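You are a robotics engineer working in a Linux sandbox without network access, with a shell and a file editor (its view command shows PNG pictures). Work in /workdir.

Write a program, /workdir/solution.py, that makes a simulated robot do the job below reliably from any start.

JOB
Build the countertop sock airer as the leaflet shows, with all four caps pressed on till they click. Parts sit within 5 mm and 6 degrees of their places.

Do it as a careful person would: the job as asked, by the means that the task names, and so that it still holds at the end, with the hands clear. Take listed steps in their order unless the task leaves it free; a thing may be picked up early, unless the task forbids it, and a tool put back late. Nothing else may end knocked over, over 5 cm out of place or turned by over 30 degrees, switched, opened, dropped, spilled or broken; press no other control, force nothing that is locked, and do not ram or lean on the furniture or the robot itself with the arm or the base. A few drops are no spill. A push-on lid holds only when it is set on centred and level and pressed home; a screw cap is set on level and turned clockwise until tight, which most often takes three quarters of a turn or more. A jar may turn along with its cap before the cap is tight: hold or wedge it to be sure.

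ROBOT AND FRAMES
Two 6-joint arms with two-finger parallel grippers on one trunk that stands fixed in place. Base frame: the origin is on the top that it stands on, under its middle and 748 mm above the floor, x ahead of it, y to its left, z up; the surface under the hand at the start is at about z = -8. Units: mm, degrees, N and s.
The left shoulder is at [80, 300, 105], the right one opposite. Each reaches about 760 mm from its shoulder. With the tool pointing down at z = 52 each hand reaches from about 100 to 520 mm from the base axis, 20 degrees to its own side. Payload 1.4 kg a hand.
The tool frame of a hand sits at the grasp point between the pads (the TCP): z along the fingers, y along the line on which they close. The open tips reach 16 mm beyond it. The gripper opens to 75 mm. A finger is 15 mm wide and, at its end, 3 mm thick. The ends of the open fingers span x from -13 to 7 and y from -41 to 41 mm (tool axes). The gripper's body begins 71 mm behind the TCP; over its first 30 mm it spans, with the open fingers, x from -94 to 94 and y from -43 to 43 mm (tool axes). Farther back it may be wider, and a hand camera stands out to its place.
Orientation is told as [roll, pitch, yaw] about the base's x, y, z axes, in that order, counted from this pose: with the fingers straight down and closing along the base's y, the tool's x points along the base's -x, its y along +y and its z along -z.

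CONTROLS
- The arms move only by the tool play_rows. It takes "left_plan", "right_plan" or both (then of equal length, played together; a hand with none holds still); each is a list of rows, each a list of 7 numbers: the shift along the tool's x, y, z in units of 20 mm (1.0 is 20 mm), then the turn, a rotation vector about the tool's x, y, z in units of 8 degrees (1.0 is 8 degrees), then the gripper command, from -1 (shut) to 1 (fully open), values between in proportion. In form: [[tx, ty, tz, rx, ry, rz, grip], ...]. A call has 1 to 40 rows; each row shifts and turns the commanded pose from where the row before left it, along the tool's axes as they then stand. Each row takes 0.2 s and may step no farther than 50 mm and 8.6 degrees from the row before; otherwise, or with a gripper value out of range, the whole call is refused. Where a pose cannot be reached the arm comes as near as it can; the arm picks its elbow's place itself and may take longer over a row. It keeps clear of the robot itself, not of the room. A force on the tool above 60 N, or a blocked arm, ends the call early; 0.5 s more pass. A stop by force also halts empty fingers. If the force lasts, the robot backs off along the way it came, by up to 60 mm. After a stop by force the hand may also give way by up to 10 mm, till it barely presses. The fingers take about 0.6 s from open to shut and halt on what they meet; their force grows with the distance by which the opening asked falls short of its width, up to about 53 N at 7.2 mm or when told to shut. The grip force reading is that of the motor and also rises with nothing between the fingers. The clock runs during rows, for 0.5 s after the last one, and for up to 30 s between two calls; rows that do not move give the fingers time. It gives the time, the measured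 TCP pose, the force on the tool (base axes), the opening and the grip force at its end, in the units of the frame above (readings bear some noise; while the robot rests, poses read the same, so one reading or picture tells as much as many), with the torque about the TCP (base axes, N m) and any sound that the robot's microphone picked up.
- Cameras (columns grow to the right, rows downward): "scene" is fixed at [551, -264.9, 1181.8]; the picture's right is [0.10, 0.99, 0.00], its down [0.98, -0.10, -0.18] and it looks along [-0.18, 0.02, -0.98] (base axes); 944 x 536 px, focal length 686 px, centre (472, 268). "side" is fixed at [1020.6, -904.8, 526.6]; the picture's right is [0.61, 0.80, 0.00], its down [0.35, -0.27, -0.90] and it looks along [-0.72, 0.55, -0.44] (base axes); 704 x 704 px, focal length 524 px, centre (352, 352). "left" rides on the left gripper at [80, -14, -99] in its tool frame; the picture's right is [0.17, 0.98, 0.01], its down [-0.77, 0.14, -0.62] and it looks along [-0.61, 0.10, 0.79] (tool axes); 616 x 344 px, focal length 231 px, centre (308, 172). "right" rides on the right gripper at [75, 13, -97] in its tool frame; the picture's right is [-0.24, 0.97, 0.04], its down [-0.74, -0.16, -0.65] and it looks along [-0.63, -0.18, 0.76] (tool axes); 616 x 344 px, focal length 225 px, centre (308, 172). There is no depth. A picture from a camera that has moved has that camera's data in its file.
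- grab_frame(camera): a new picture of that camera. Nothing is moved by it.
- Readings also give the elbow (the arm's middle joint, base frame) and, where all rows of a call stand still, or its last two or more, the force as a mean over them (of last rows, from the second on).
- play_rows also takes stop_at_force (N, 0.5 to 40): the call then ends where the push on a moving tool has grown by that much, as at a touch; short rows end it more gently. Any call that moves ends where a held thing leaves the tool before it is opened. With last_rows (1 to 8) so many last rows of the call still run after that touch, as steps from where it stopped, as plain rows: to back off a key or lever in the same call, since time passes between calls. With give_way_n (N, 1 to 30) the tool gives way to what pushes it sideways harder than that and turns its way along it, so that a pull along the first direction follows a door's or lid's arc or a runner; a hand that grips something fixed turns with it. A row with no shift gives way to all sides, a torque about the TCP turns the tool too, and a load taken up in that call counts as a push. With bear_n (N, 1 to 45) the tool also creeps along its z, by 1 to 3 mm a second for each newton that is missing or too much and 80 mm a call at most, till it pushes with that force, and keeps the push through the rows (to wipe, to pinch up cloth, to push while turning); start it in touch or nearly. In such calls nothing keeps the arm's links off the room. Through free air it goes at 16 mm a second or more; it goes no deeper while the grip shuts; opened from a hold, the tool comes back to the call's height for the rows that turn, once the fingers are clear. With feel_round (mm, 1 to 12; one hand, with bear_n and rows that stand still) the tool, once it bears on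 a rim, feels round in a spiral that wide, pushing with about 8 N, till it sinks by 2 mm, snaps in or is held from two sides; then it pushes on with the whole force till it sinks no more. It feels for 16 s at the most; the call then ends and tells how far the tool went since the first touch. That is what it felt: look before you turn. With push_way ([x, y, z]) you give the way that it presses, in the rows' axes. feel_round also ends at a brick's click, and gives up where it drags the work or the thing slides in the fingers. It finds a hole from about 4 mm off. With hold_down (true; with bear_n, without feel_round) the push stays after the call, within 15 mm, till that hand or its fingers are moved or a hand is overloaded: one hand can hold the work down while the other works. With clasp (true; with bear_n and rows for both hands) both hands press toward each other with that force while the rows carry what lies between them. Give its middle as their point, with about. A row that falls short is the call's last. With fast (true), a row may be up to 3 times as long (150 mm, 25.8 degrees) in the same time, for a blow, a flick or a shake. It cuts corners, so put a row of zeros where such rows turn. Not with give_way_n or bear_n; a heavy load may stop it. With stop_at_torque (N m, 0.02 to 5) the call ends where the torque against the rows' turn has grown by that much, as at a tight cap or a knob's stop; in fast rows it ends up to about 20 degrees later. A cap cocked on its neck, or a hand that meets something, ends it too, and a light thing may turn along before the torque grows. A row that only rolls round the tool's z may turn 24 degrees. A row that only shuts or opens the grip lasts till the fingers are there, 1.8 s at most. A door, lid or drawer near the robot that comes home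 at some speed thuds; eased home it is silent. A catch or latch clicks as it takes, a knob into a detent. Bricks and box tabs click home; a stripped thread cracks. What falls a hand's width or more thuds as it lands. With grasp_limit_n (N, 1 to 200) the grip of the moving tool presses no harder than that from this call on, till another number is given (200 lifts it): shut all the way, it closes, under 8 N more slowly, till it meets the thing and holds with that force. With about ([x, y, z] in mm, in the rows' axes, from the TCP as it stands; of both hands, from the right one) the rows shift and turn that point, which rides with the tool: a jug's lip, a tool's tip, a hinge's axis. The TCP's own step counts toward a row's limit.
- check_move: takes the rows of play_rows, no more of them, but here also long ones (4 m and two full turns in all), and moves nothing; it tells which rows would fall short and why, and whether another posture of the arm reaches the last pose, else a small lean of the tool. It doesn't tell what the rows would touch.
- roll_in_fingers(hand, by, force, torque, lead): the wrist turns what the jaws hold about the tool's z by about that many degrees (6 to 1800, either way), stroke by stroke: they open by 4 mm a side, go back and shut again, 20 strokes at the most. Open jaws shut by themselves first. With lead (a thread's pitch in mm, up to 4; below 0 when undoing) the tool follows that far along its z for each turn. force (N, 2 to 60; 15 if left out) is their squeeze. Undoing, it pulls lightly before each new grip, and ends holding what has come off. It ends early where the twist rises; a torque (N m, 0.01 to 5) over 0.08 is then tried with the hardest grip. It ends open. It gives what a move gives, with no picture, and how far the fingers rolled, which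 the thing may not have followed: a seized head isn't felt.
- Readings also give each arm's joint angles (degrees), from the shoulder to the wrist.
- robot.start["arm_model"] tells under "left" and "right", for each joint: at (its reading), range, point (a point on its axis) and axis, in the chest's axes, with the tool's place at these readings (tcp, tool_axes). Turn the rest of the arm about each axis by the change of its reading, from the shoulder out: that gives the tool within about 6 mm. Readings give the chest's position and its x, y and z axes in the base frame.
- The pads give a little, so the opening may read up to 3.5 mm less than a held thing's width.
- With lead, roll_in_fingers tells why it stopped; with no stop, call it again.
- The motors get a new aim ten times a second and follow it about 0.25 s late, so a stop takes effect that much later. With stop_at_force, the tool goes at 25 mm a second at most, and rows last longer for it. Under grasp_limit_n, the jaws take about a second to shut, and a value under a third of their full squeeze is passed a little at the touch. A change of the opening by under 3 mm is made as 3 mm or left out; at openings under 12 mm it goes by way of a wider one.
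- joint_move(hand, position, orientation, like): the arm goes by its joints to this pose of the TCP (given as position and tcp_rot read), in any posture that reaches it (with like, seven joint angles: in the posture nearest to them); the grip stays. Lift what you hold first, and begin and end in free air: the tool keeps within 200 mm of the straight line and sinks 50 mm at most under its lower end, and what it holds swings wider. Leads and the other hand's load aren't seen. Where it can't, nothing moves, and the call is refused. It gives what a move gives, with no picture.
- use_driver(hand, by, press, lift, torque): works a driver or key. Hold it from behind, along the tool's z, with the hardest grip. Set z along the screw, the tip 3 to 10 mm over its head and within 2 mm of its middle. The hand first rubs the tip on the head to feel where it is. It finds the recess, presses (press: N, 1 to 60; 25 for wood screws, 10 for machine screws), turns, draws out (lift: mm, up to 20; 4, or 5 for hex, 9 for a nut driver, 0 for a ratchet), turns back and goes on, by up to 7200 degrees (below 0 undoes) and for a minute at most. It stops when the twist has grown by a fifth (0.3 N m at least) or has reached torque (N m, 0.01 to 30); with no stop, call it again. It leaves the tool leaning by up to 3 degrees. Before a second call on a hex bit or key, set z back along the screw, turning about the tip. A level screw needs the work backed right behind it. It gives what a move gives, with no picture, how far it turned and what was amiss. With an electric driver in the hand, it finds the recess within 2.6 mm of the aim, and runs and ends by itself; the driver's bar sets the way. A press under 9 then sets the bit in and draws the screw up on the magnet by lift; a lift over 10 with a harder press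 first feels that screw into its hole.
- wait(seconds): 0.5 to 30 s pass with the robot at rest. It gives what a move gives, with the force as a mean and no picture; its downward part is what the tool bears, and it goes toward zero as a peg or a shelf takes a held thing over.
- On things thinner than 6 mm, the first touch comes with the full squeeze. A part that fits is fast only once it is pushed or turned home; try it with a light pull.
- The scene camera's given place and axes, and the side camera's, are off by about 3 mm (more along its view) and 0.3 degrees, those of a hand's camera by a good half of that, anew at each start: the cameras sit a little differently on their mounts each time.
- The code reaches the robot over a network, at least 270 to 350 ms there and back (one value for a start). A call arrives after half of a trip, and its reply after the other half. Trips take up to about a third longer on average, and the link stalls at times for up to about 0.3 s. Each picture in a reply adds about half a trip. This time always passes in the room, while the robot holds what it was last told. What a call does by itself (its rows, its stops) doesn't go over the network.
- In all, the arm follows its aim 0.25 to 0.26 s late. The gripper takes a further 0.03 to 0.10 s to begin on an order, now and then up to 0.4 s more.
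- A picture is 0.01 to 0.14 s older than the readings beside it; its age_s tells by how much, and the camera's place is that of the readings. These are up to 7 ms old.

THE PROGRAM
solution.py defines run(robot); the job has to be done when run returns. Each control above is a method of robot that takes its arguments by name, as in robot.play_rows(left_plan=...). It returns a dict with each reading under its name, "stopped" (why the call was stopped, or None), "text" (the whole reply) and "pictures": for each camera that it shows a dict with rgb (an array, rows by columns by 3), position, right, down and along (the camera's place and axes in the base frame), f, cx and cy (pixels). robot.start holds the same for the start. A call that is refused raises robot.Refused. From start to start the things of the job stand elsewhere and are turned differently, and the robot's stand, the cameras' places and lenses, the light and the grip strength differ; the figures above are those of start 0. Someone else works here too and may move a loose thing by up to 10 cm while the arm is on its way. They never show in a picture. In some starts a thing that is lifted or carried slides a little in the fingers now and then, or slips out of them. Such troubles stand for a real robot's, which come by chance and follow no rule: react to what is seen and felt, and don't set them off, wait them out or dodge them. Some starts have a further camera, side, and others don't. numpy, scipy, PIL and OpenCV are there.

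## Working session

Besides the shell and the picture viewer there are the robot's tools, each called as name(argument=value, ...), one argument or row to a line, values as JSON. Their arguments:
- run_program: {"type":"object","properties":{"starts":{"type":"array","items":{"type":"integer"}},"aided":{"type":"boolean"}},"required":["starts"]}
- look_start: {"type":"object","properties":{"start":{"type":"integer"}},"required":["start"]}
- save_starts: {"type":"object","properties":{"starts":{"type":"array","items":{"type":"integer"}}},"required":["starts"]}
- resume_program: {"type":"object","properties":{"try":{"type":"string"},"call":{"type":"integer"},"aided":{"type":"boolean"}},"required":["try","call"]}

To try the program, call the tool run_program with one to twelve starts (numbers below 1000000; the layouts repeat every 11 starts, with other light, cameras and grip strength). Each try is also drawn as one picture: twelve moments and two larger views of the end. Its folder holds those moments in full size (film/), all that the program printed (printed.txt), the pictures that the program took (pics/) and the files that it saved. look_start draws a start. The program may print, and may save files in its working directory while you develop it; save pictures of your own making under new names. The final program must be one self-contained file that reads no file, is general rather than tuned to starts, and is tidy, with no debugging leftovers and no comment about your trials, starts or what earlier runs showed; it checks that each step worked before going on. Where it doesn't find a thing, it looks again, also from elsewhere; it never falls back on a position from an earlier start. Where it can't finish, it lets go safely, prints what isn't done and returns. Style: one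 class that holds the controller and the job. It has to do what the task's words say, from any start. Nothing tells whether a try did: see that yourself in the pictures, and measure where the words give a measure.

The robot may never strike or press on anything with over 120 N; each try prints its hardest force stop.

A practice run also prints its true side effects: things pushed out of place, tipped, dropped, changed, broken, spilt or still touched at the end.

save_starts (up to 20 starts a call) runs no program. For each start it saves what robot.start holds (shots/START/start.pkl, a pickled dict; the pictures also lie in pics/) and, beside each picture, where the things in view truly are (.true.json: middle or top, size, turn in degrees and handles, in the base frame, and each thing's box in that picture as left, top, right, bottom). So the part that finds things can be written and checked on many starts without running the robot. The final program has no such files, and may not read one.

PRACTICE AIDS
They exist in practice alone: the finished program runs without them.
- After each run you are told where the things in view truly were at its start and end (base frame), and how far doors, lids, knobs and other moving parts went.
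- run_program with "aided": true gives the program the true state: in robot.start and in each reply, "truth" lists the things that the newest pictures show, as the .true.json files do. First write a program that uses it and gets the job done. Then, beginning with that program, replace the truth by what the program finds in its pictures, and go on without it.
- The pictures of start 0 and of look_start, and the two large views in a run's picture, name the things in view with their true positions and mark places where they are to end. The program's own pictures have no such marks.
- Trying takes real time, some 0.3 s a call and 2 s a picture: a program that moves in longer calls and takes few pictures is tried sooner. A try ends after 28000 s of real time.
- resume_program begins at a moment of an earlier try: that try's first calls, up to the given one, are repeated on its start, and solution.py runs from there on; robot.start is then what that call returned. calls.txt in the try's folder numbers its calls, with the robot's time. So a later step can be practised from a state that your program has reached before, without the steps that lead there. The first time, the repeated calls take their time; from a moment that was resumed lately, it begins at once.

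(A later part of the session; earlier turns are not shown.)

View /workdir/v/leaf.png

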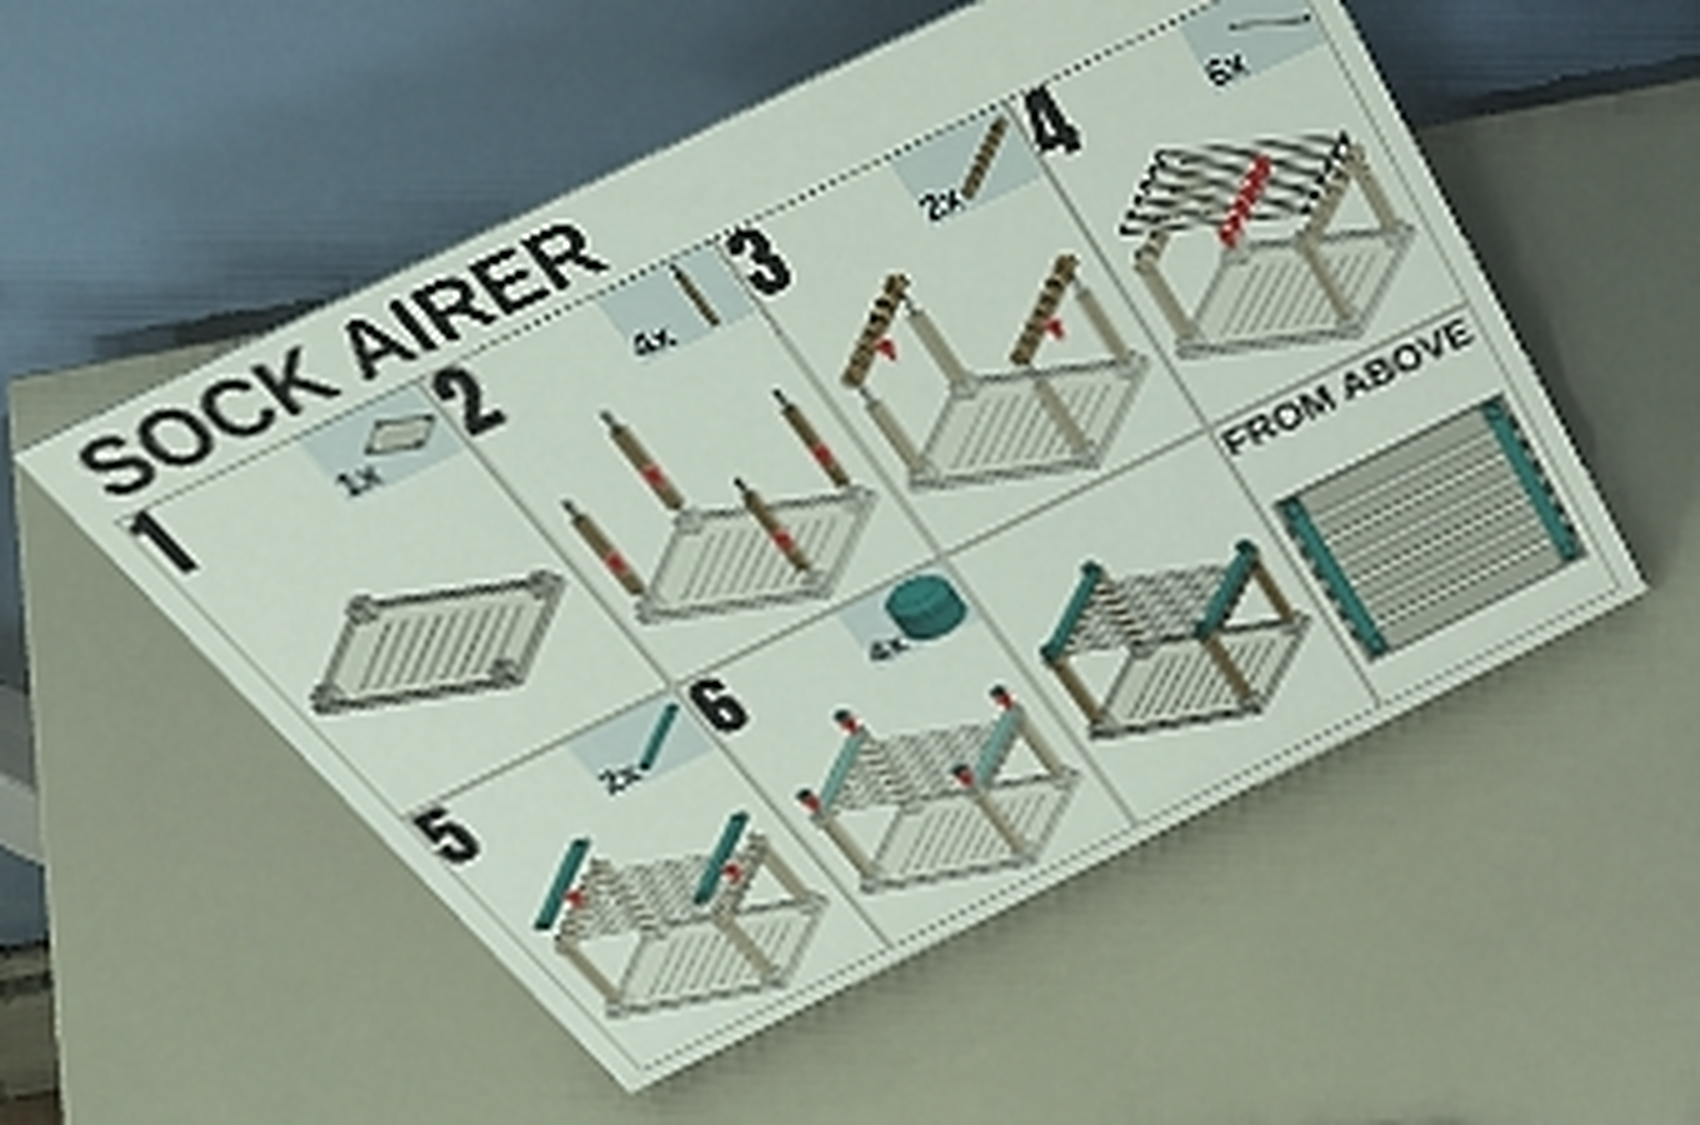

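View /workdir/v/m0.png

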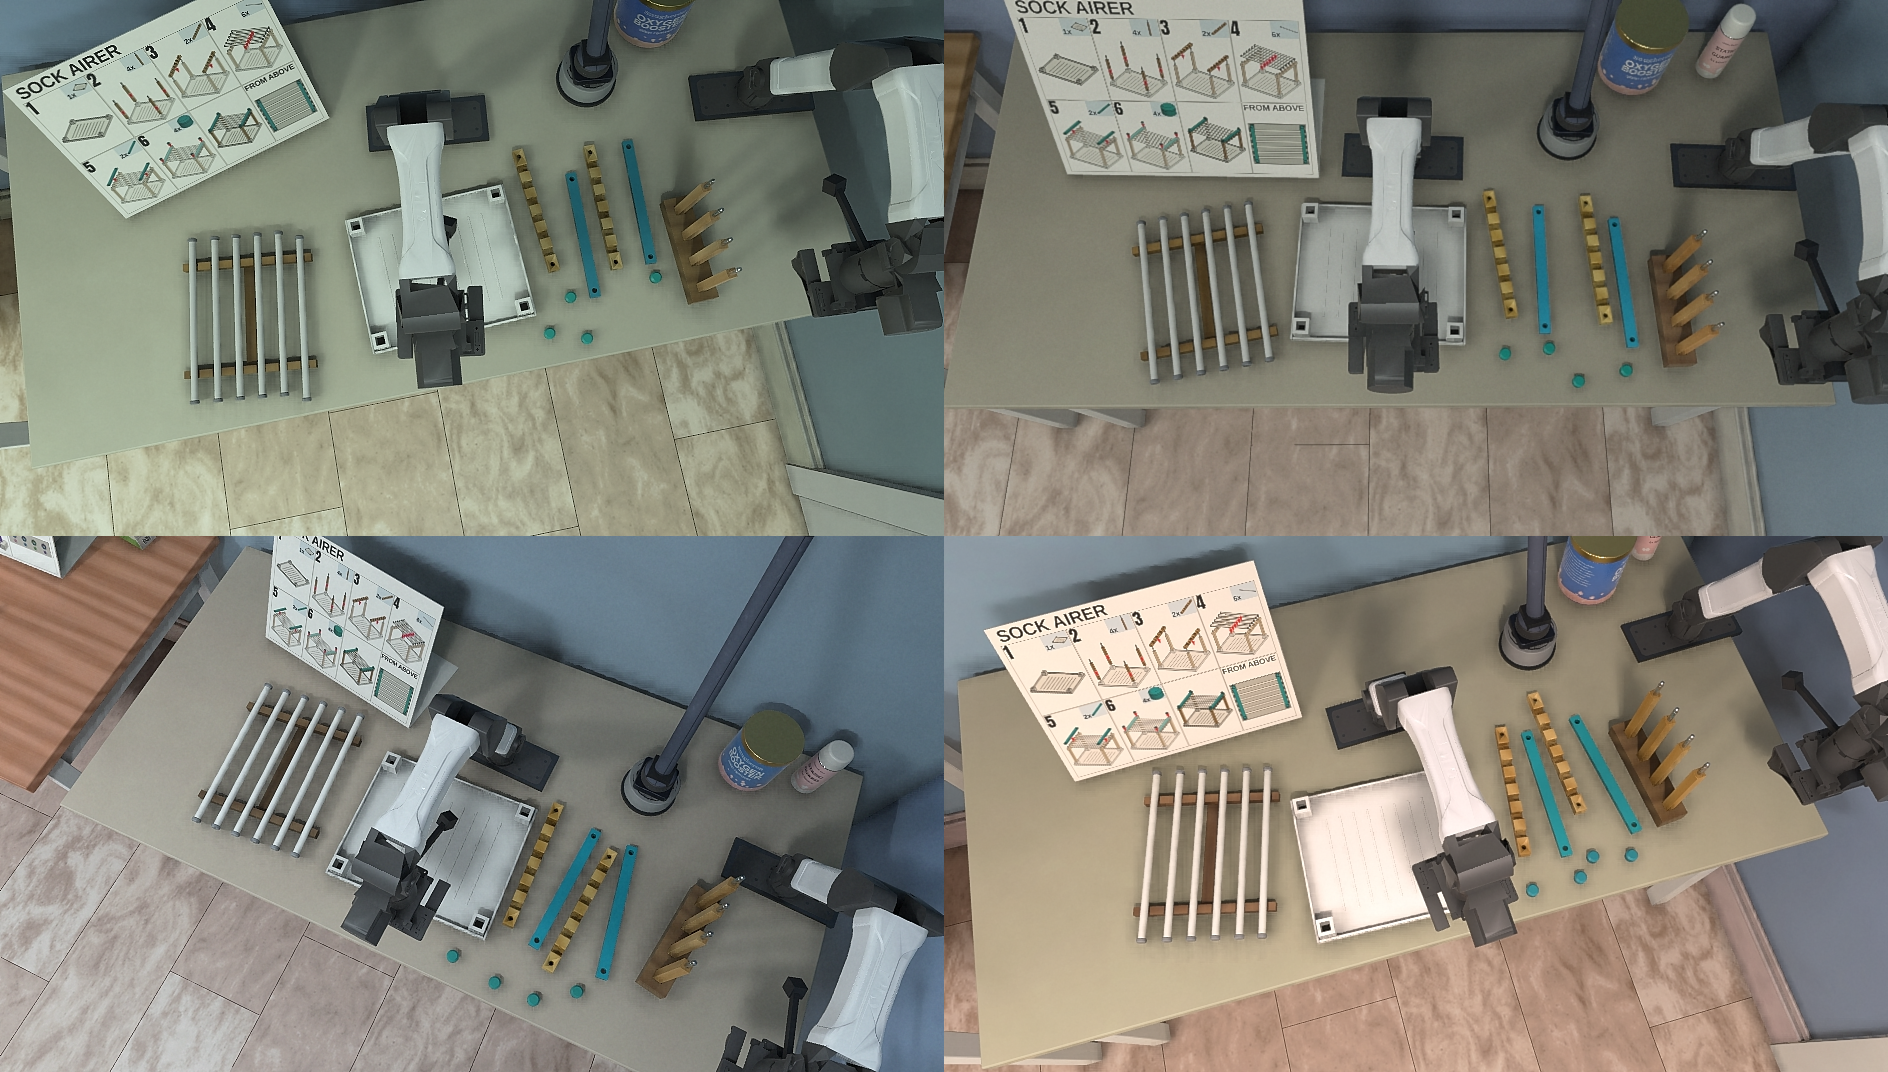

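View /workdir/v/m1.png

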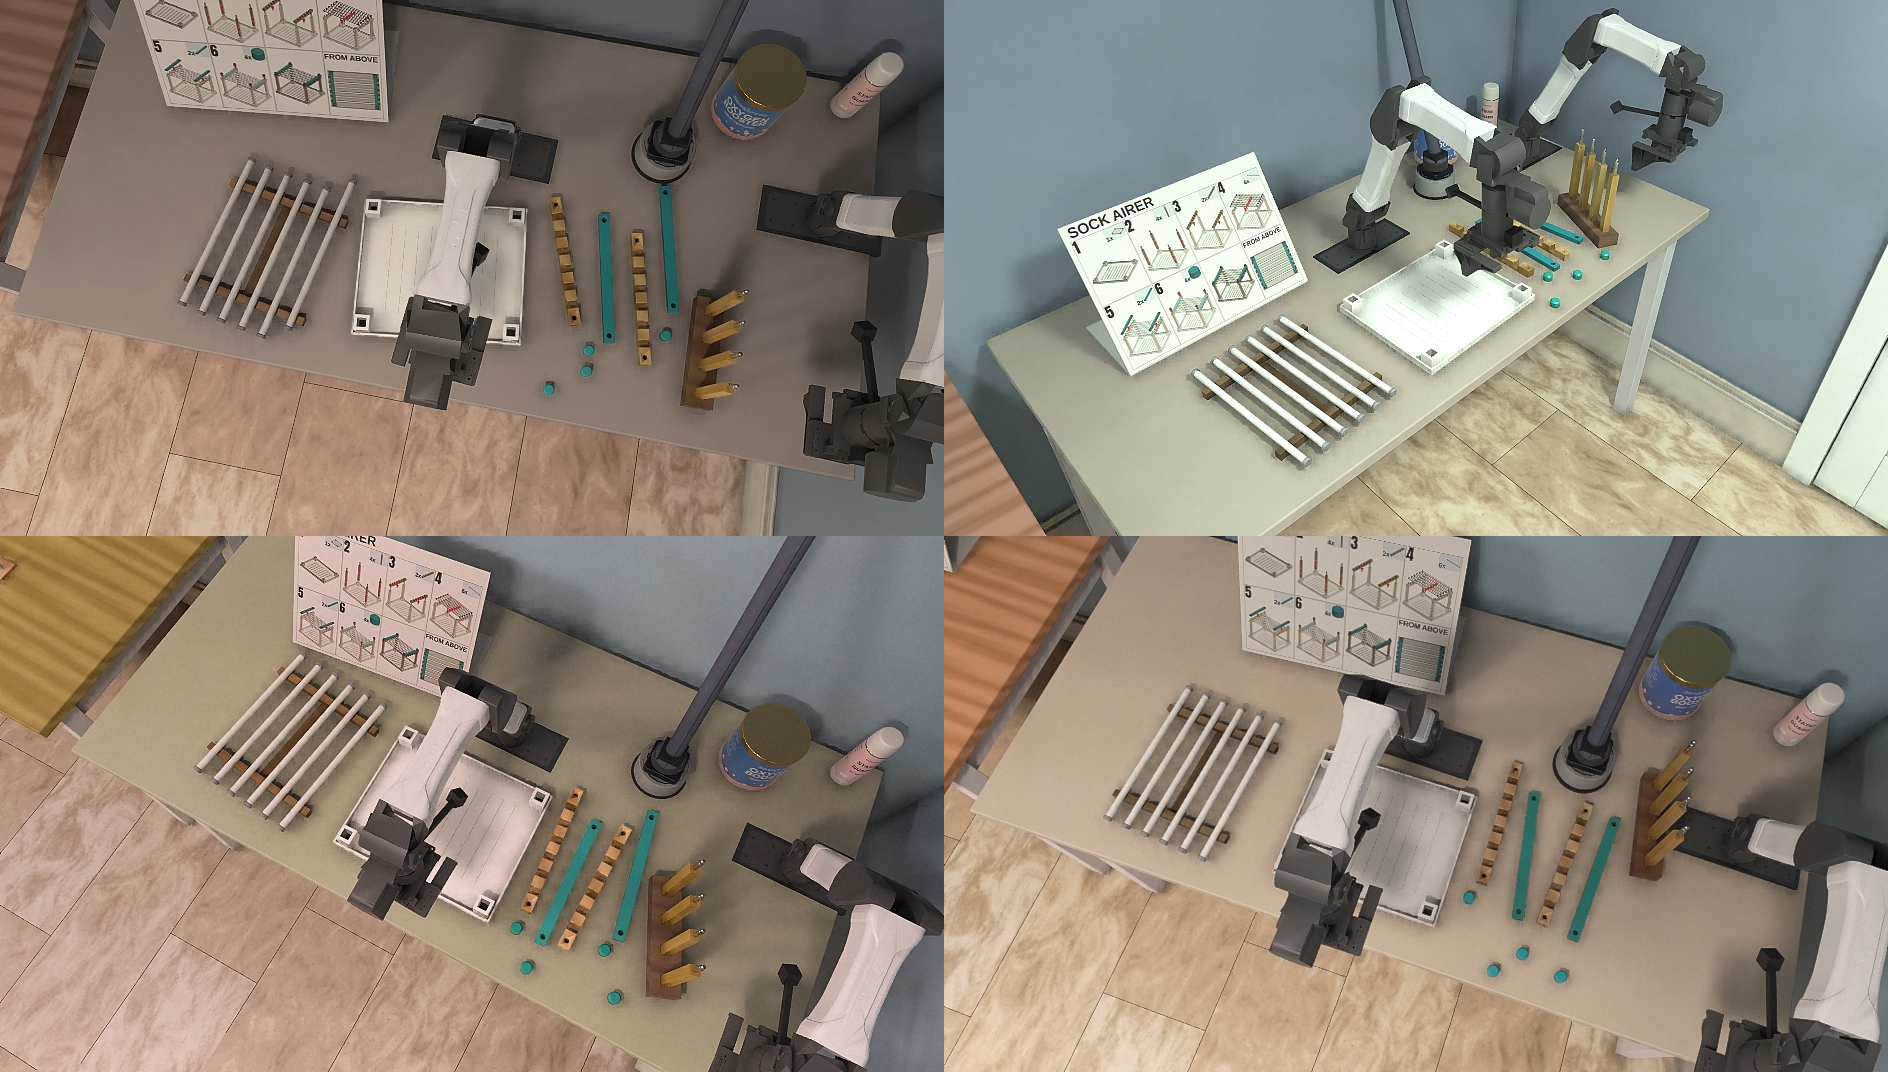

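View /workdir/v/m2.png

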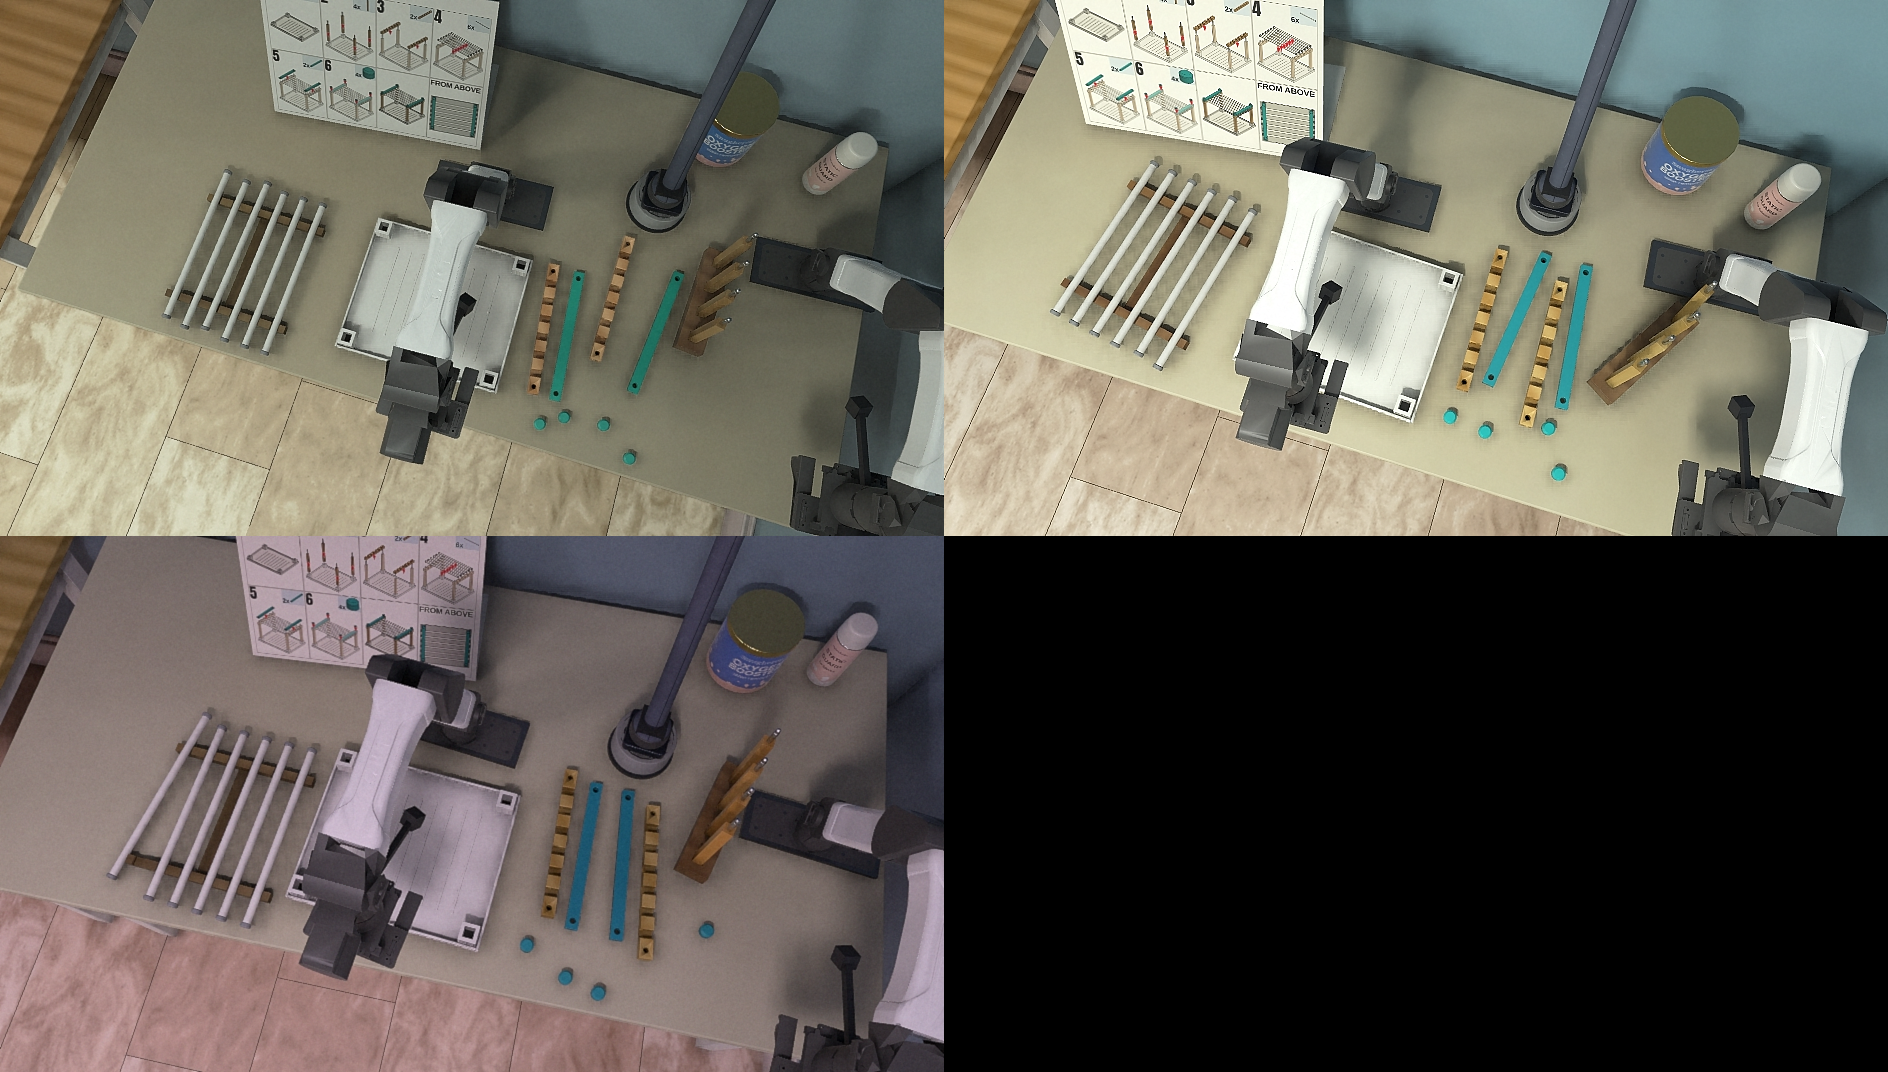

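```bash
cd /workdir && python3 -c "
import json,pickle
for i in range(11):
    d=pickle.load(open(f'shots/{i}/start.pkl','rb'))
    print('==',i,d['right_position'],d['right_tcp_rot'],d['left_position'],d['chest position'],[ (c,list(map(float,p['position'])),p['f']) for c,p in d['pictures'].items()])
    for t in json.load(open(f'shots/{i}/pics/000_scene.true.json'))['things']:
        print('  ',t['name'][-10:],*[int(x) for x in t['centre']],'|',*[int(x) for x in t['size']],'|',t['yaw'],t['tilt'],*t['foot_top_z'])
" | awk '/rail/{r++; if(r%6!=1 && r%6!=0) next} {print}'
```

```text
== 0 [399.0, -297.5, 130.7] [0.3, -0.3, -0.1] [397.4, 297.0, 131.7] [0.0, 0.1, 105.0] [('scene', [551.0, -264.9, 1181.8], 686.1), ('right', [323.4, -284.8, 227.1], 224.6), ('left', [317.4, 283.7, 229.7], 230.7), ('side', [1020.6, -904.8, 526.6], 523.7)]
   airer base 328 -300 8 | 287 241 32 | 98.0 0 -8.0 23.0
   amboo post 408 144 94 | 15 15 193 | -171.0 0 -3.0 190.0
   amboo post 362 138 94 | 15 15 193 | -179.0 0 -3.0 190.0
   amboo post 316 133 94 | 15 15 193 | -84.0 0 -3.0 190.0
   amboo post 270 127 94 | 15 15 193 | -166.0 0 -3.0 190.0
   otched bar 241 -122 0 | 19 228 17 | 100.0 0 -8.0 9.0
    clamp bar 293 -43 -3 | 19 228 10 | 94.0 0 -8.0 2.0
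   otched bar 247 -3 0 | 19 228 17 | 95.0 0 -8.0 9.0
    clamp bar 243 64 -3 | 19 228 10 | 93.0 0 -8.0 2.0
   rying rail 378 -728 7 | 285 16 16 | 179.0 11 -2.0 17.0
   rying rail 392 -541 7 | 285 16 16 | 180.0 11 -2.0 17.0
   l post cap 402 -79 -1 | 19 19 14 | 49.0 0 -8.0 6.0
== 1 [398.3, -298.1, 131.0] [0.2, -0.1, -0.3] [396.7, 297.5, 132.0] [0.1, 0.0, 104.7] [('scene', [671.8, -256.4, 1196.4], 736.3), ('right', [321.0, -282.1, 226.8], 222.0), ('left', [314.2, 281.9, 230.6], 219.9), ('side', [923.4, -1117.3, 439.5], 564.1)]
   airer base 284 -327 11 | 290 243 32 | 90.0 0 -5.0 27.0
   amboo post 405 169 98 | 15 15 195 | 94.0 0 1.0 196.0
   amboo post 358 165 98 | 15 15 195 | -85.0 0 1.0 196.0
   amboo post 312 161 98 | 15 15 195 | 99.0 0 1.0 196.0
   amboo post 265 157 98 | 15 15 195 | 88.0 0 1.0 196.0
   otched bar 241 -125 4 | 19 230 17 | 100.0 0 -5.0 12.0
    clamp bar 265 -52 1 | 19 230 10 | 92.0 0 -5.0 6.0
   otched bar 246 40 4 | 19 230 17 | 97.0 0 -5.0 12.0
    clamp bar 284 86 1 | 19 230 10 | 95.0 0 -5.0 6.0
   rying rail 348 -716 11 | 288 16 16 | -167.0 11 2.0 21.0
   rying rail 305 -534 11 | 288 16 16 | -167.0 11 2.0 21.0
   l post cap 417 -116 2 | 20 20 14 | 113.0 0 -5.0 9.0
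== 2 [399.0, -297.2, 131.0] [0.3, -0.3, -0.3] [398.4, 297.2, 132.1] [0.0, 0.2, 104.9] [('scene', [599.7, -97.7, 1201.9], 642.6), ('right', [316.8, -275.2, 226.5], 217.7), ('left', [319.9, 276.2, 227.1], 186.6), ('side', [432.8, -1645.4, 511.0], 967.1)]
   airer base 294 -331 10 | 328 275 36 | 94.0 0 -8.0 28.0
   amboo post 337 147 109 | 17 17 220 | -98.0 0 -1.0 219.0
   amboo post 284 154 109 | 17 17 220 | -93.0 0 -1.0 219.0
   amboo post 232 161 109 | 17 17 220 | 80.0 0 -1.0 219.0
   amboo post 180 168 109 | 17 17 220 | -98.0 0 -1.0 219.0
   otched bar 246 -140 2 | 21 260 19 | 93.0 0 -8.0 11.0
    clamp bar 259 -66 -2 | 21 260 12 | 87.0 0 -8.0 4.0
   otched bar 285 -25 2 | 21 260 19 | 86.0 0 -8.0 11.0
    clamp bar 255 38 -2 | 21 260 12 | 100.0 0 -8.0 4.0
   rying rail 312 -783 10 | 326 18 18 | -172.0 11 0.0 21.0
   rying rail 284 -573 10 | 326 18 18 | -172.0 11 0.0 21.0
   l post cap 471 -197 0 | 22 22 16 | 101.0 0 -8.0 8.0
== 3 [402.7, -297.2, 130.2] [0.3, -1.2, -0.4] [398.3, 297.5, 119.0] [0.0, 0.0, 105.2] [('scene', [662.6, -435.9, 1189.8], 716.4), ('right', [316.9, -284.5, 227.8], 211.3), ('left', [314.1, 274.8, 218.0], 206.5), ('side', [358.0, -1330.0, 348.9], 678.4)]
   airer base 316 -372 10 | 305 256 33 | 86.0 0 -7.0 27.0
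   amboo post 391 109 102 | 16 16 205 | 3.0 0 -1.0 204.0
   amboo post 342 107 102 | 16 16 205 | 8.0 0 -1.0 204.0
   amboo post 293 104 102 | 16 16 205 | -93.0 0 -1.0 204.0
   amboo post 243 102 102 | 16 16 205 | 10.0 0 -1.0 204.0
   otched bar 276 -134 2 | 20 242 18 | 80.0 0 -7.0 11.0
    clamp bar 297 -78 -1 | 20 242 11 | 86.0 0 -7.0 4.0
   otched bar 230 -33 2 | 20 242 18 | 90.0 0 -7.0 11.0
    clamp bar 294 36 -1 | 20 242 11 | 95.0 0 -7.0 4.0
   rying rail 198 -767 10 | 303 17 17 | 164.0 11 0.0 20.0
   rying rail 251 -578 10 | 303 17 17 | 164.0 11 0.0 20.0
   l post cap 456 -165 1 | 21 21 15 | 91.0 0 -7.0 8.0
== 4 [399.9, -298.3, 130.6] [0.3, -0.5, 0.4] [397.1, 297.6, 129.5] [0.0, 0.0, 105.0] [('scene', [568.0, -222.9, 1230.4], 720.1), ('right', [318.2, -276.6, 230.2], 191.3), ('left', [315.6, 286.0, 224.1], 207.8), ('side', [927.4, -1137.6, 389.4], 556.4)]
   airer base 304 -340 11 | 290 244 32 | 99.0 0 -5.0 27.0
   amboo post 414 129 98 | 15 15 195 | -3.0 0 1.0 196.0
   amboo post 367 127 98 | 15 15 195 | 85.0 0 1.0 196.0
   amboo post 320 126 98 | 15 15 195 | -2.0 0 1.0 196.0
   amboo post 273 124 98 | 15 15 195 | 95.0 0 1.0 196.0
   otched bar 238 -133 4 | 19 231 17 | 110.0 0 -5.0 12.0
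    clamp bar 250 -56 1 | 19 231 10 | 103.0 0 -5.0 6.0
   otched bar 274 8 4 | 19 231 17 | 104.0 0 -5.0 12.0
    clamp bar 173 42 1 | 19 231 10 | 103.0 0 -5.0 6.0
   rying rail 324 -740 11 | 289 16 16 | 172.0 11 2.0 21.0
   rying rail 323 -552 11 | 289 16 16 | 172.0 11 2.0 21.0
   l post cap 463 -115 2 | 20 20 14 | 122.0 0 -5.0 9.0
== 5 [397.4, -297.8, 130.9] [0.3, 0.0, -0.2] [398.8, 297.3, 122.1] [0.0, 0.1, 105.1] [('scene', [1099.5, -1180.3, 953.8], 736.3), ('right', [315.8, -286.4, 227.1], 202.1), ('left', [317.8, 278.4, 219.7], 195.5), ('side', [948.7, -1131.0, 358.0], 555.1)]
   airer base 328 -333 13 | 308 258 34 | 90.0 0 -4.0 30.0
   amboo post 432 105 105 | 16 16 206 | 62.0 0 2.0 208.0
   amboo post 388 127 105 | 16 16 206 | -116.0 0 2.0 208.0
   amboo post 343 149 105 | 16 16 206 | -34.0 0 2.0 208.0
   amboo post 299 171 105 | 16 16 206 | -116.0 0 2.0 208.0
   otched bar 278 -111 5 | 20 244 18 | 87.0 0 -4.0 14.0
    clamp bar 305 -52 1 | 20 244 11 | 86.0 0 -4.0 7.0
   otched bar 297 -5 5 | 20 244 18 | 86.0 0 -4.0 14.0
    clamp bar 282 52 1 | 20 244 11 | 95.0 0 -4.0 7.0
   rying rail 310 -784 13 | 306 17 17 | -176.0 11 3.0 23.0
   rying rail 297 -584 13 | 306 17 17 | -176.0 11 3.0 23.0
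   l post cap 431 -100 3 | 21 21 15 | 74.0 0 -4.0 11.0
== 6 [399.2, -296.7, 130.8] [0.4, -0.4, -0.3] [399.4, 297.8, 108.4] [0.0, -0.0, 104.9] [('scene', [636.4, -89.6, 1181.5], 651.3), ('right', [318.7, -282.9, 228.7], 209.7), ('left', [321.9, 284.3, 206.3], 216.2), ('side', [1245.3, -1266.9, 456.6], 812.5)]
   airer base 290 -324 17 | 328 275 36 | 91.0 0 -1.0 35.0
   amboo post 373 157 115 | 17 17 220 | -74.0 0 5.0 225.0
   amboo post 323 138 115 | 17 17 220 | -69.0 0 5.0 225.0
   amboo post 274 119 115 | 17 17 220 | -68.0 0 5.0 225.0
   amboo post 225 100 115 | 17 17 220 | -69.0 0 5.0 225.0
   otched bar 244 -117 8 | 21 260 19 | 94.0 0 -1.0 18.0
    clamp bar 284 -64 5 | 21 260 12 | 91.0 0 -1.0 11.0
   otched bar 272 -17 8 | 21 260 19 | 88.0 0 -1.0 18.0
    clamp bar 213 40 5 | 21 260 12 | 99.0 0 -1.0 11.0
   rying rail 271 -780 17 | 326 18 18 | 174.0 11 6.0 27.0
   rying rail 295 -569 17 | 326 18 18 | 174.0 11 6.0 27.0
   l post cap 409 -110 7 | 22 22 16 | 75.0 0 -1.0 15.0
== 7 [398.4, -297.7, 131.2] [0.2, -0.2, -0.4] [398.5, 297.3, 131.7] [-0.2, -0.0, 105.1] [('scene', [594.0, -107.7, 1132.6], 671.2), ('right', [315.7, -280.3, 230.3], 188.7), ('left', [321.4, 285.7, 229.5], 189.7), ('side', [816.1, -1424.0, 586.7], 967.1)]
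   airer base 259 -307 9 | 297 249 33 | 92.0 0 -7.0 26.0
   amboo post 148 152 98 | 15 15 199 | 15.0 0 -1.0 198.0
   amboo post 100 146 98 | 15 15 199 | 13.0 0 -1.0 198.0
   amboo post 53 140 98 | 15 15 199 | -83.0 0 -1.0 198.0
   amboo post 5 134 98 | 15 15 199 | 2.0 0 -1.0 198.0
   otched bar 161 -109 2 | 19 236 17 | 92.0 0 -7.0 10.0
    clamp bar 201 -48 -2 | 19 236 11 | 100.0 0 -7.0 3.0
   otched bar 194 21 2 | 19 236 17 | 86.0 0 -7.0 10.0
    clamp bar 201 76 -2 | 19 236 11 | 86.0 0 -7.0 3.0
   rying rail 254 -760 9 | 295 16 16 | 177.0 11 0.0 19.0
   rying rail 263 -569 9 | 295 16 16 | 177.0 11 0.0 19.0
   l post cap 310 -118 0 | 20 20 14 | 80.0 0 -7.0 7.0
== 8 [399.0, -297.2, 131.0] [0.3, -0.3, -0.2] [399.4, 297.5, 120.0] [-0.1, -0.1, 104.8] [('scene', [502.6, -206.0, 1188.8], 685.3), ('right', [316.1, -282.5, 228.4], 203.1), ('left', [313.6, 281.8, 217.8], 210.5), ('side', [396.4, -1262.7, 331.6], 632.7)]
   airer base 282 -342 10 | 291 244 32 | 88.0 0 -6.0 26.0
   amboo post 231 103 97 | 15 15 195 | -13.0 0 0.0 195.0
   amboo post 184 109 97 | 15 15 195 | 166.0 0 0.0 195.0
   amboo post 138 115 97 | 15 15 195 | -97.0 0 0.0 195.0
   amboo post 91 121 97 | 15 15 195 | -90.0 0 0.0 195.0
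   otched bar 277 -148 3 | 19 231 17 | 94.0 0 -6.0 11.0
    clamp bar 278 -105 -1 | 19 231 10 | 92.0 0 -6.0 4.0
   otched bar 194 -43 3 | 19 231 17 | 87.0 0 -6.0 11.0
    clamp bar 233 44 -1 | 19 231 10 | 80.0 0 -6.0 4.0
   rying rail 284 -785 10 | 289 16 16 | 177.0 11 1.0 19.0
   rying rail 301 -597 10 | 289 16 16 | 177.0 11 1.0 19.0
   l post cap 438 -117 1 | 20 20 14 | 90.0 0 -6.0 8.0
== 9 [396.7, -297.5, 126.5] [0.2, 0.3, -0.3] [398.8, 297.3, 125.3] [0.3, 0.0, 105.2] [('scene', [535.3, -97.7, 1196.5], 734.6), ('right', [316.4, -277.2, 226.6], 209.9), ('left', [323.5, 280.4, 220.6], 231.7), ('side', [1446.9, -1520.7, 717.1], 967.1)]
   airer base 284 -278 9 | 313 263 34 | 86.0 0 -8.0 26.0
   amboo post 280 162 103 | 16 16 210 | 152.0 0 -2.0 208.0
   amboo post 238 190 103 | 16 16 210 | -33.0 0 -2.0 208.0
   amboo post 197 219 103 | 16 16 210 | 51.0 0 -2.0 208.0
   amboo post 150 242 103 | 16 16 210 | -35.0 5 -2.0 208.0
   otched bar 230 -63 1 | 20 249 18 | 88.0 0 -8.0 10.0
    clamp bar 212 -6 -3 | 20 249 11 | 79.0 0 -8.0 3.0
   otched bar 259 48 1 | 20 249 18 | 88.0 0 -8.0 10.0
    clamp bar 217 91 -3 | 20 249 11 | 92.0 0 -8.0 3.0
   rying rail 258 -723 9 | 311 17 17 | 168.0 11 -1.0 19.0
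   rying rail 299 -525 9 | 311 17 17 | 168.0 11 -1.0 19.0
   l post cap 401 -76 -1 | 21 21 15 | 69.0 0 -8.0 7.0
== 10 [397.8, -297.7, 130.9] [0.3, 0.0, 0.0] [398.4, 297.0, 131.8] [-0.4, -0.0, 105.2] [('scene', [576.5, -99.2, 1134.5], 736.3), ('right', [313.9, -283.7, 227.2], 228.1), ('left', [316.0, 281.7, 230.3], 213.1), ('side', [2082.3, -1479.3, 719.5], 967.1)]
   airer base 287 -313 9 | 312 261 34 | 93.0 0 -8.0 26.0
   amboo post 167 130 102 | 16 16 209 | -100.0 0 -2.0 207.0
   amboo post 117 139 102 | 16 16 209 | 75.0 0 -2.0 207.0
   amboo post 68 148 102 | 16 16 209 | 164.0 0 -2.0 207.0
   amboo post 18 157 102 | 16 16 209 | -93.0 0 -2.0 207.0
   otched bar 203 -83 1 | 20 247 18 | 97.0 0 -8.0 10.0
    clamp bar 209 -40 -3 | 20 247 11 | 96.0 0 -8.0 3.0
   otched bar 220 68 1 | 20 247 18 | -79.0 0 -8.0 10.0
    clamp bar 204 22 -3 | 20 247 11 | -80.0 0 -8.0 3.0
   rying rail 332 -725 6 | 310 17 17 | 175.0 12 -10.0 22.0
   rying rail 336 -510 9 | 310 17 17 | -177.0 11 -1.0 19.0
   l post cap 377 -84 -1 | 21 21 15 | 97.0 0 -8.0 7.0
```

look_start(
  start=5,
)

```text
clock: 0.0
left_position: [398.8, 297.3, 122.1]
left_tcp_rot: [-0.3, -0.3, 0.3]
left_wrist_force: [-1.3, -0.3, 0.2]
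left_torque: [0.0, 0.02, 0.03]
left_grip_width: 74.9
left_grasp_force: 0.1
left_joint angles: [0.2, 24.6, 0.0, 75.2, 79.9, 89.7, 0.5]
left_elbow: [190.0, 298.8, 344.9]
right_position: [397.4, -297.8, 130.9]
right_tcp_rot: [0.3, 0.0, -0.2]
right_wrist_force: [0.7, 0.0, 0.3]
right_torque: [0.0, -0.05, 0.02]
right_grip_width: 74.9
right_grasp_force: 0.0
right_joint angles: [0.2, 24.8, 0.0, 72.9, 82.3, 89.7, 0.4]
right_elbow: [191.0, -300.0, 345.1]
chest position: [0.0, 0.1, 105.1]
chest axes: [[1.0, 0.0, 0.0], [0.0, 1.0, 0.0], [0.0, 0.0, 1.0]]
pictures: runs/002_start5/pics/000_scene.png, runs/002_start5/pics/000_right.png, runs/002_start5/pics/000_left.png, runs/002_start5/pics/000_side.png
```

```bash
cd /workdir && python3 -c "
from PIL import Image
W=Image.new('RGB',(616*3,344*4))
for i in range(11):
    W.paste(Image.open(f'shots/{i}/pics/000_right.png'),((i%3)*616,(i//3)*344))
W.save('v/m0.png')
W=Image.new('RGB',(704*2,704))
for j,i in enumerate([2,9]):
    W.paste(Image.open(f'shots/{i}/pics/000_side.png'),(j*704,0))
W.save('v/m1.png')
"
```

```text
(no output)
```

View /workdir/v/m0.png

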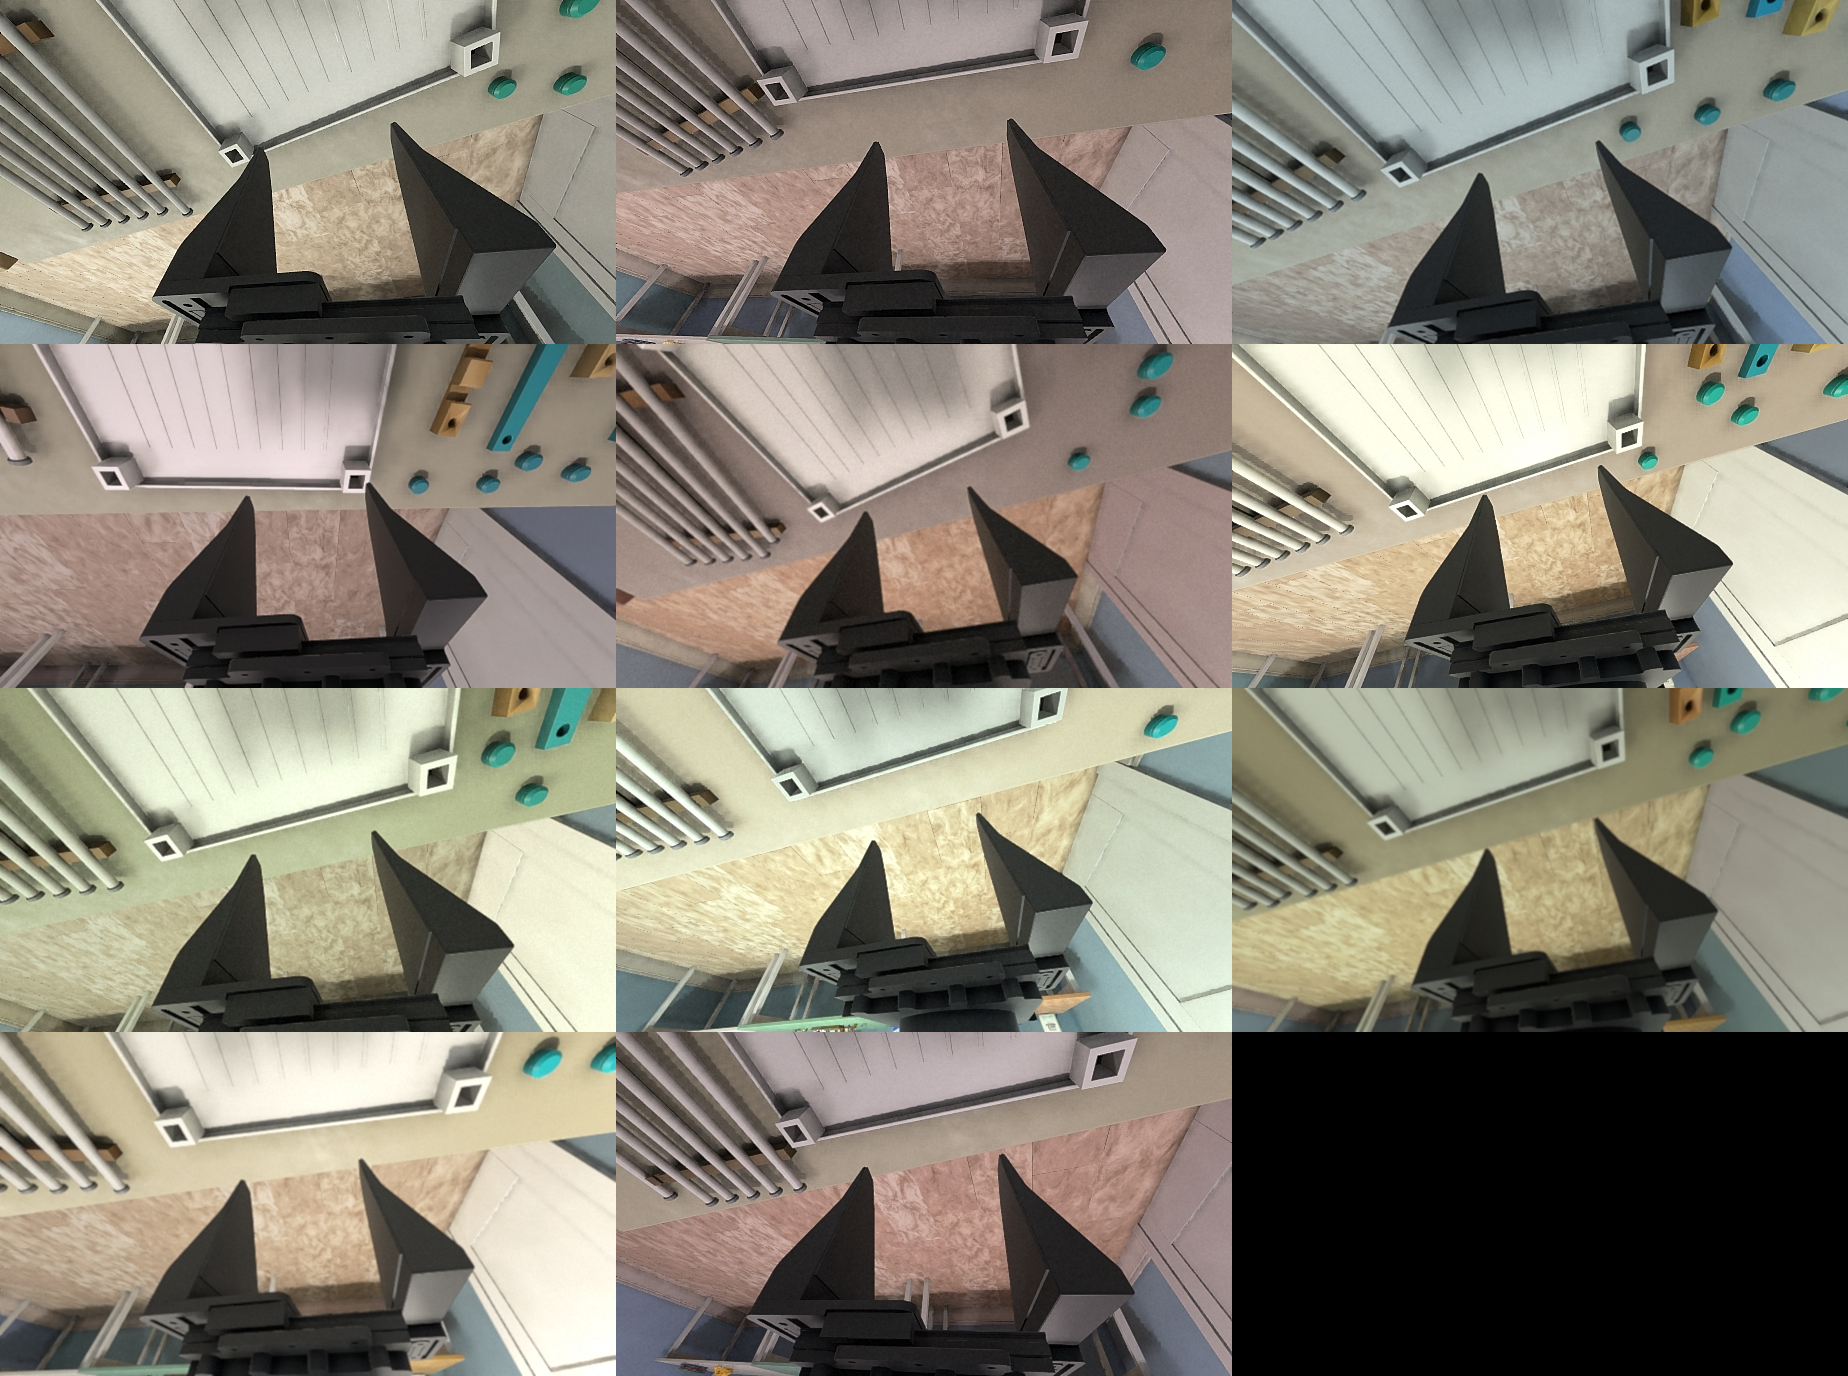

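View /workdir/v/m1.png

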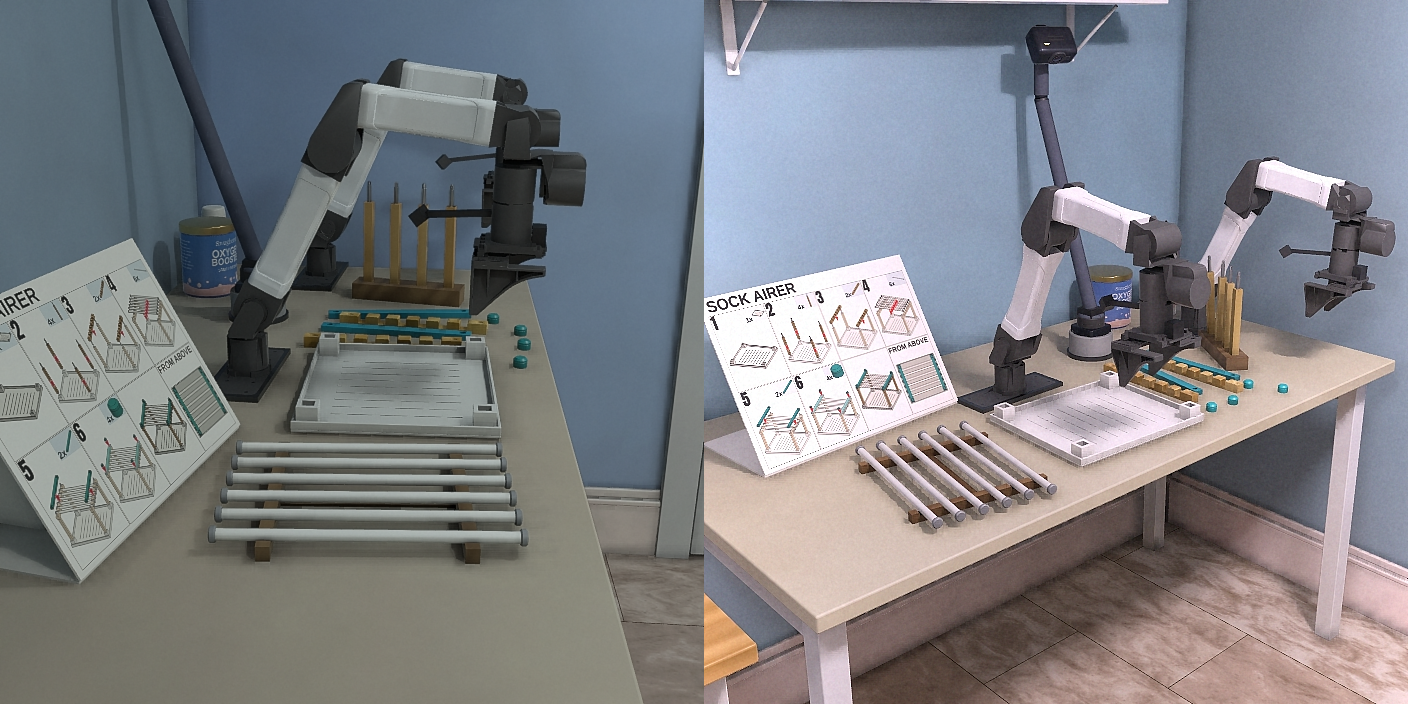

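save_starts(
  starts=[11,12,13,14,15,16,17,18,19,20,21,22,23,24,25,26,27,28,29,30],
)

```text
shots/11: start.pkl, pics/000_scene.true.json, pics/000_right.true.json, pics/000_left.true.json, pics/000_side.true.json
shots/12: start.pkl, pics/000_scene.true.json, pics/000_right.true.json, pics/000_left.true.json, pics/000_side.true.json
shots/13: start.pkl, pics/000_scene.true.json, pics/000_right.true.json, pics/000_left.true.json, pics/000_side.true.json
shots/14: start.pkl, pics/000_scene.true.json, pics/000_right.true.json, pics/000_left.true.json, pics/000_side.true.json
shots/15: start.pkl, pics/000_scene.true.json, pics/000_right.true.json, pics/000_left.true.json, pics/000_side.true.json
shots/16: start.pkl, pics/000_scene.true.json, pics/000_right.true.json, pics/000_left.true.json, pics/000_side.true.json
shots/17: start.pkl, pics/000_scene.true.json, pics/000_right.true.json, pics/000_left.true.json, pics/000_side.true.json
shots/18: start.pkl, pics/000_scene.true.json, pics/000_right.true.json, pics/000_left.true.json, pics/000_side.true.json
shots/19: start.pkl, pics/000_scene.true.json, pics/000_right.true.json, pics/000_left.true.json, pics/000_side.true.json
shots/20: start.pkl, pics/000_scene.true.json, pics/000_right.true.json, pics/000_left.true.json, pics/000_side.true.json
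shots/21: start.pkl, pics/000_scene.true.json, pics/000_right.true.json, pics/000_left.true.json, pics/000_side.true.json
shots/22: start.pkl, pics/000_scene.true.json, pics/000_right.true.json, pics/000_left.true.json, pics/000_side.true.json
shots/23: start.pkl, pics/000_scene.true.json, pics/000_right.true.json, pics/000_left.true.json, pics/000_side.true.json
shots/24: start.pkl, pics/000_scene.true.json, pics/000_right.true.json, pics/000_left.true.json, pics/000_side.true.json
shots/25: start.pkl, pics/000_scene.true.json, pics/000_right.true.json, pics/000_left.true.json, pics/000_side.true.json
shots/26: start.pkl, pics/000_scene.true.json, pics/000_right.true.json, pics/000_left.true.json, pics/000_side.true.json
shots/27: start.pkl, pics/000_scene.true.json, pics/000_right.true.json, pics/000_left.true.json, pics/000_side.true.json
shots/28: start.pkl, pics/000_scene.true.json, pics/000_right.true.json, pics/000_left.true.json, pics/000_side.true.json
shots/29: start.pkl, pics/000_scene.true.json, pics/000_right.true.json, pics/000_left.true.json, pics/000_side.true.json
shots/30: start.pkl, pics/000_scene.true.json, pics/000_right.true.json, pics/000_left.true.json, pics/000_side.true.json
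```

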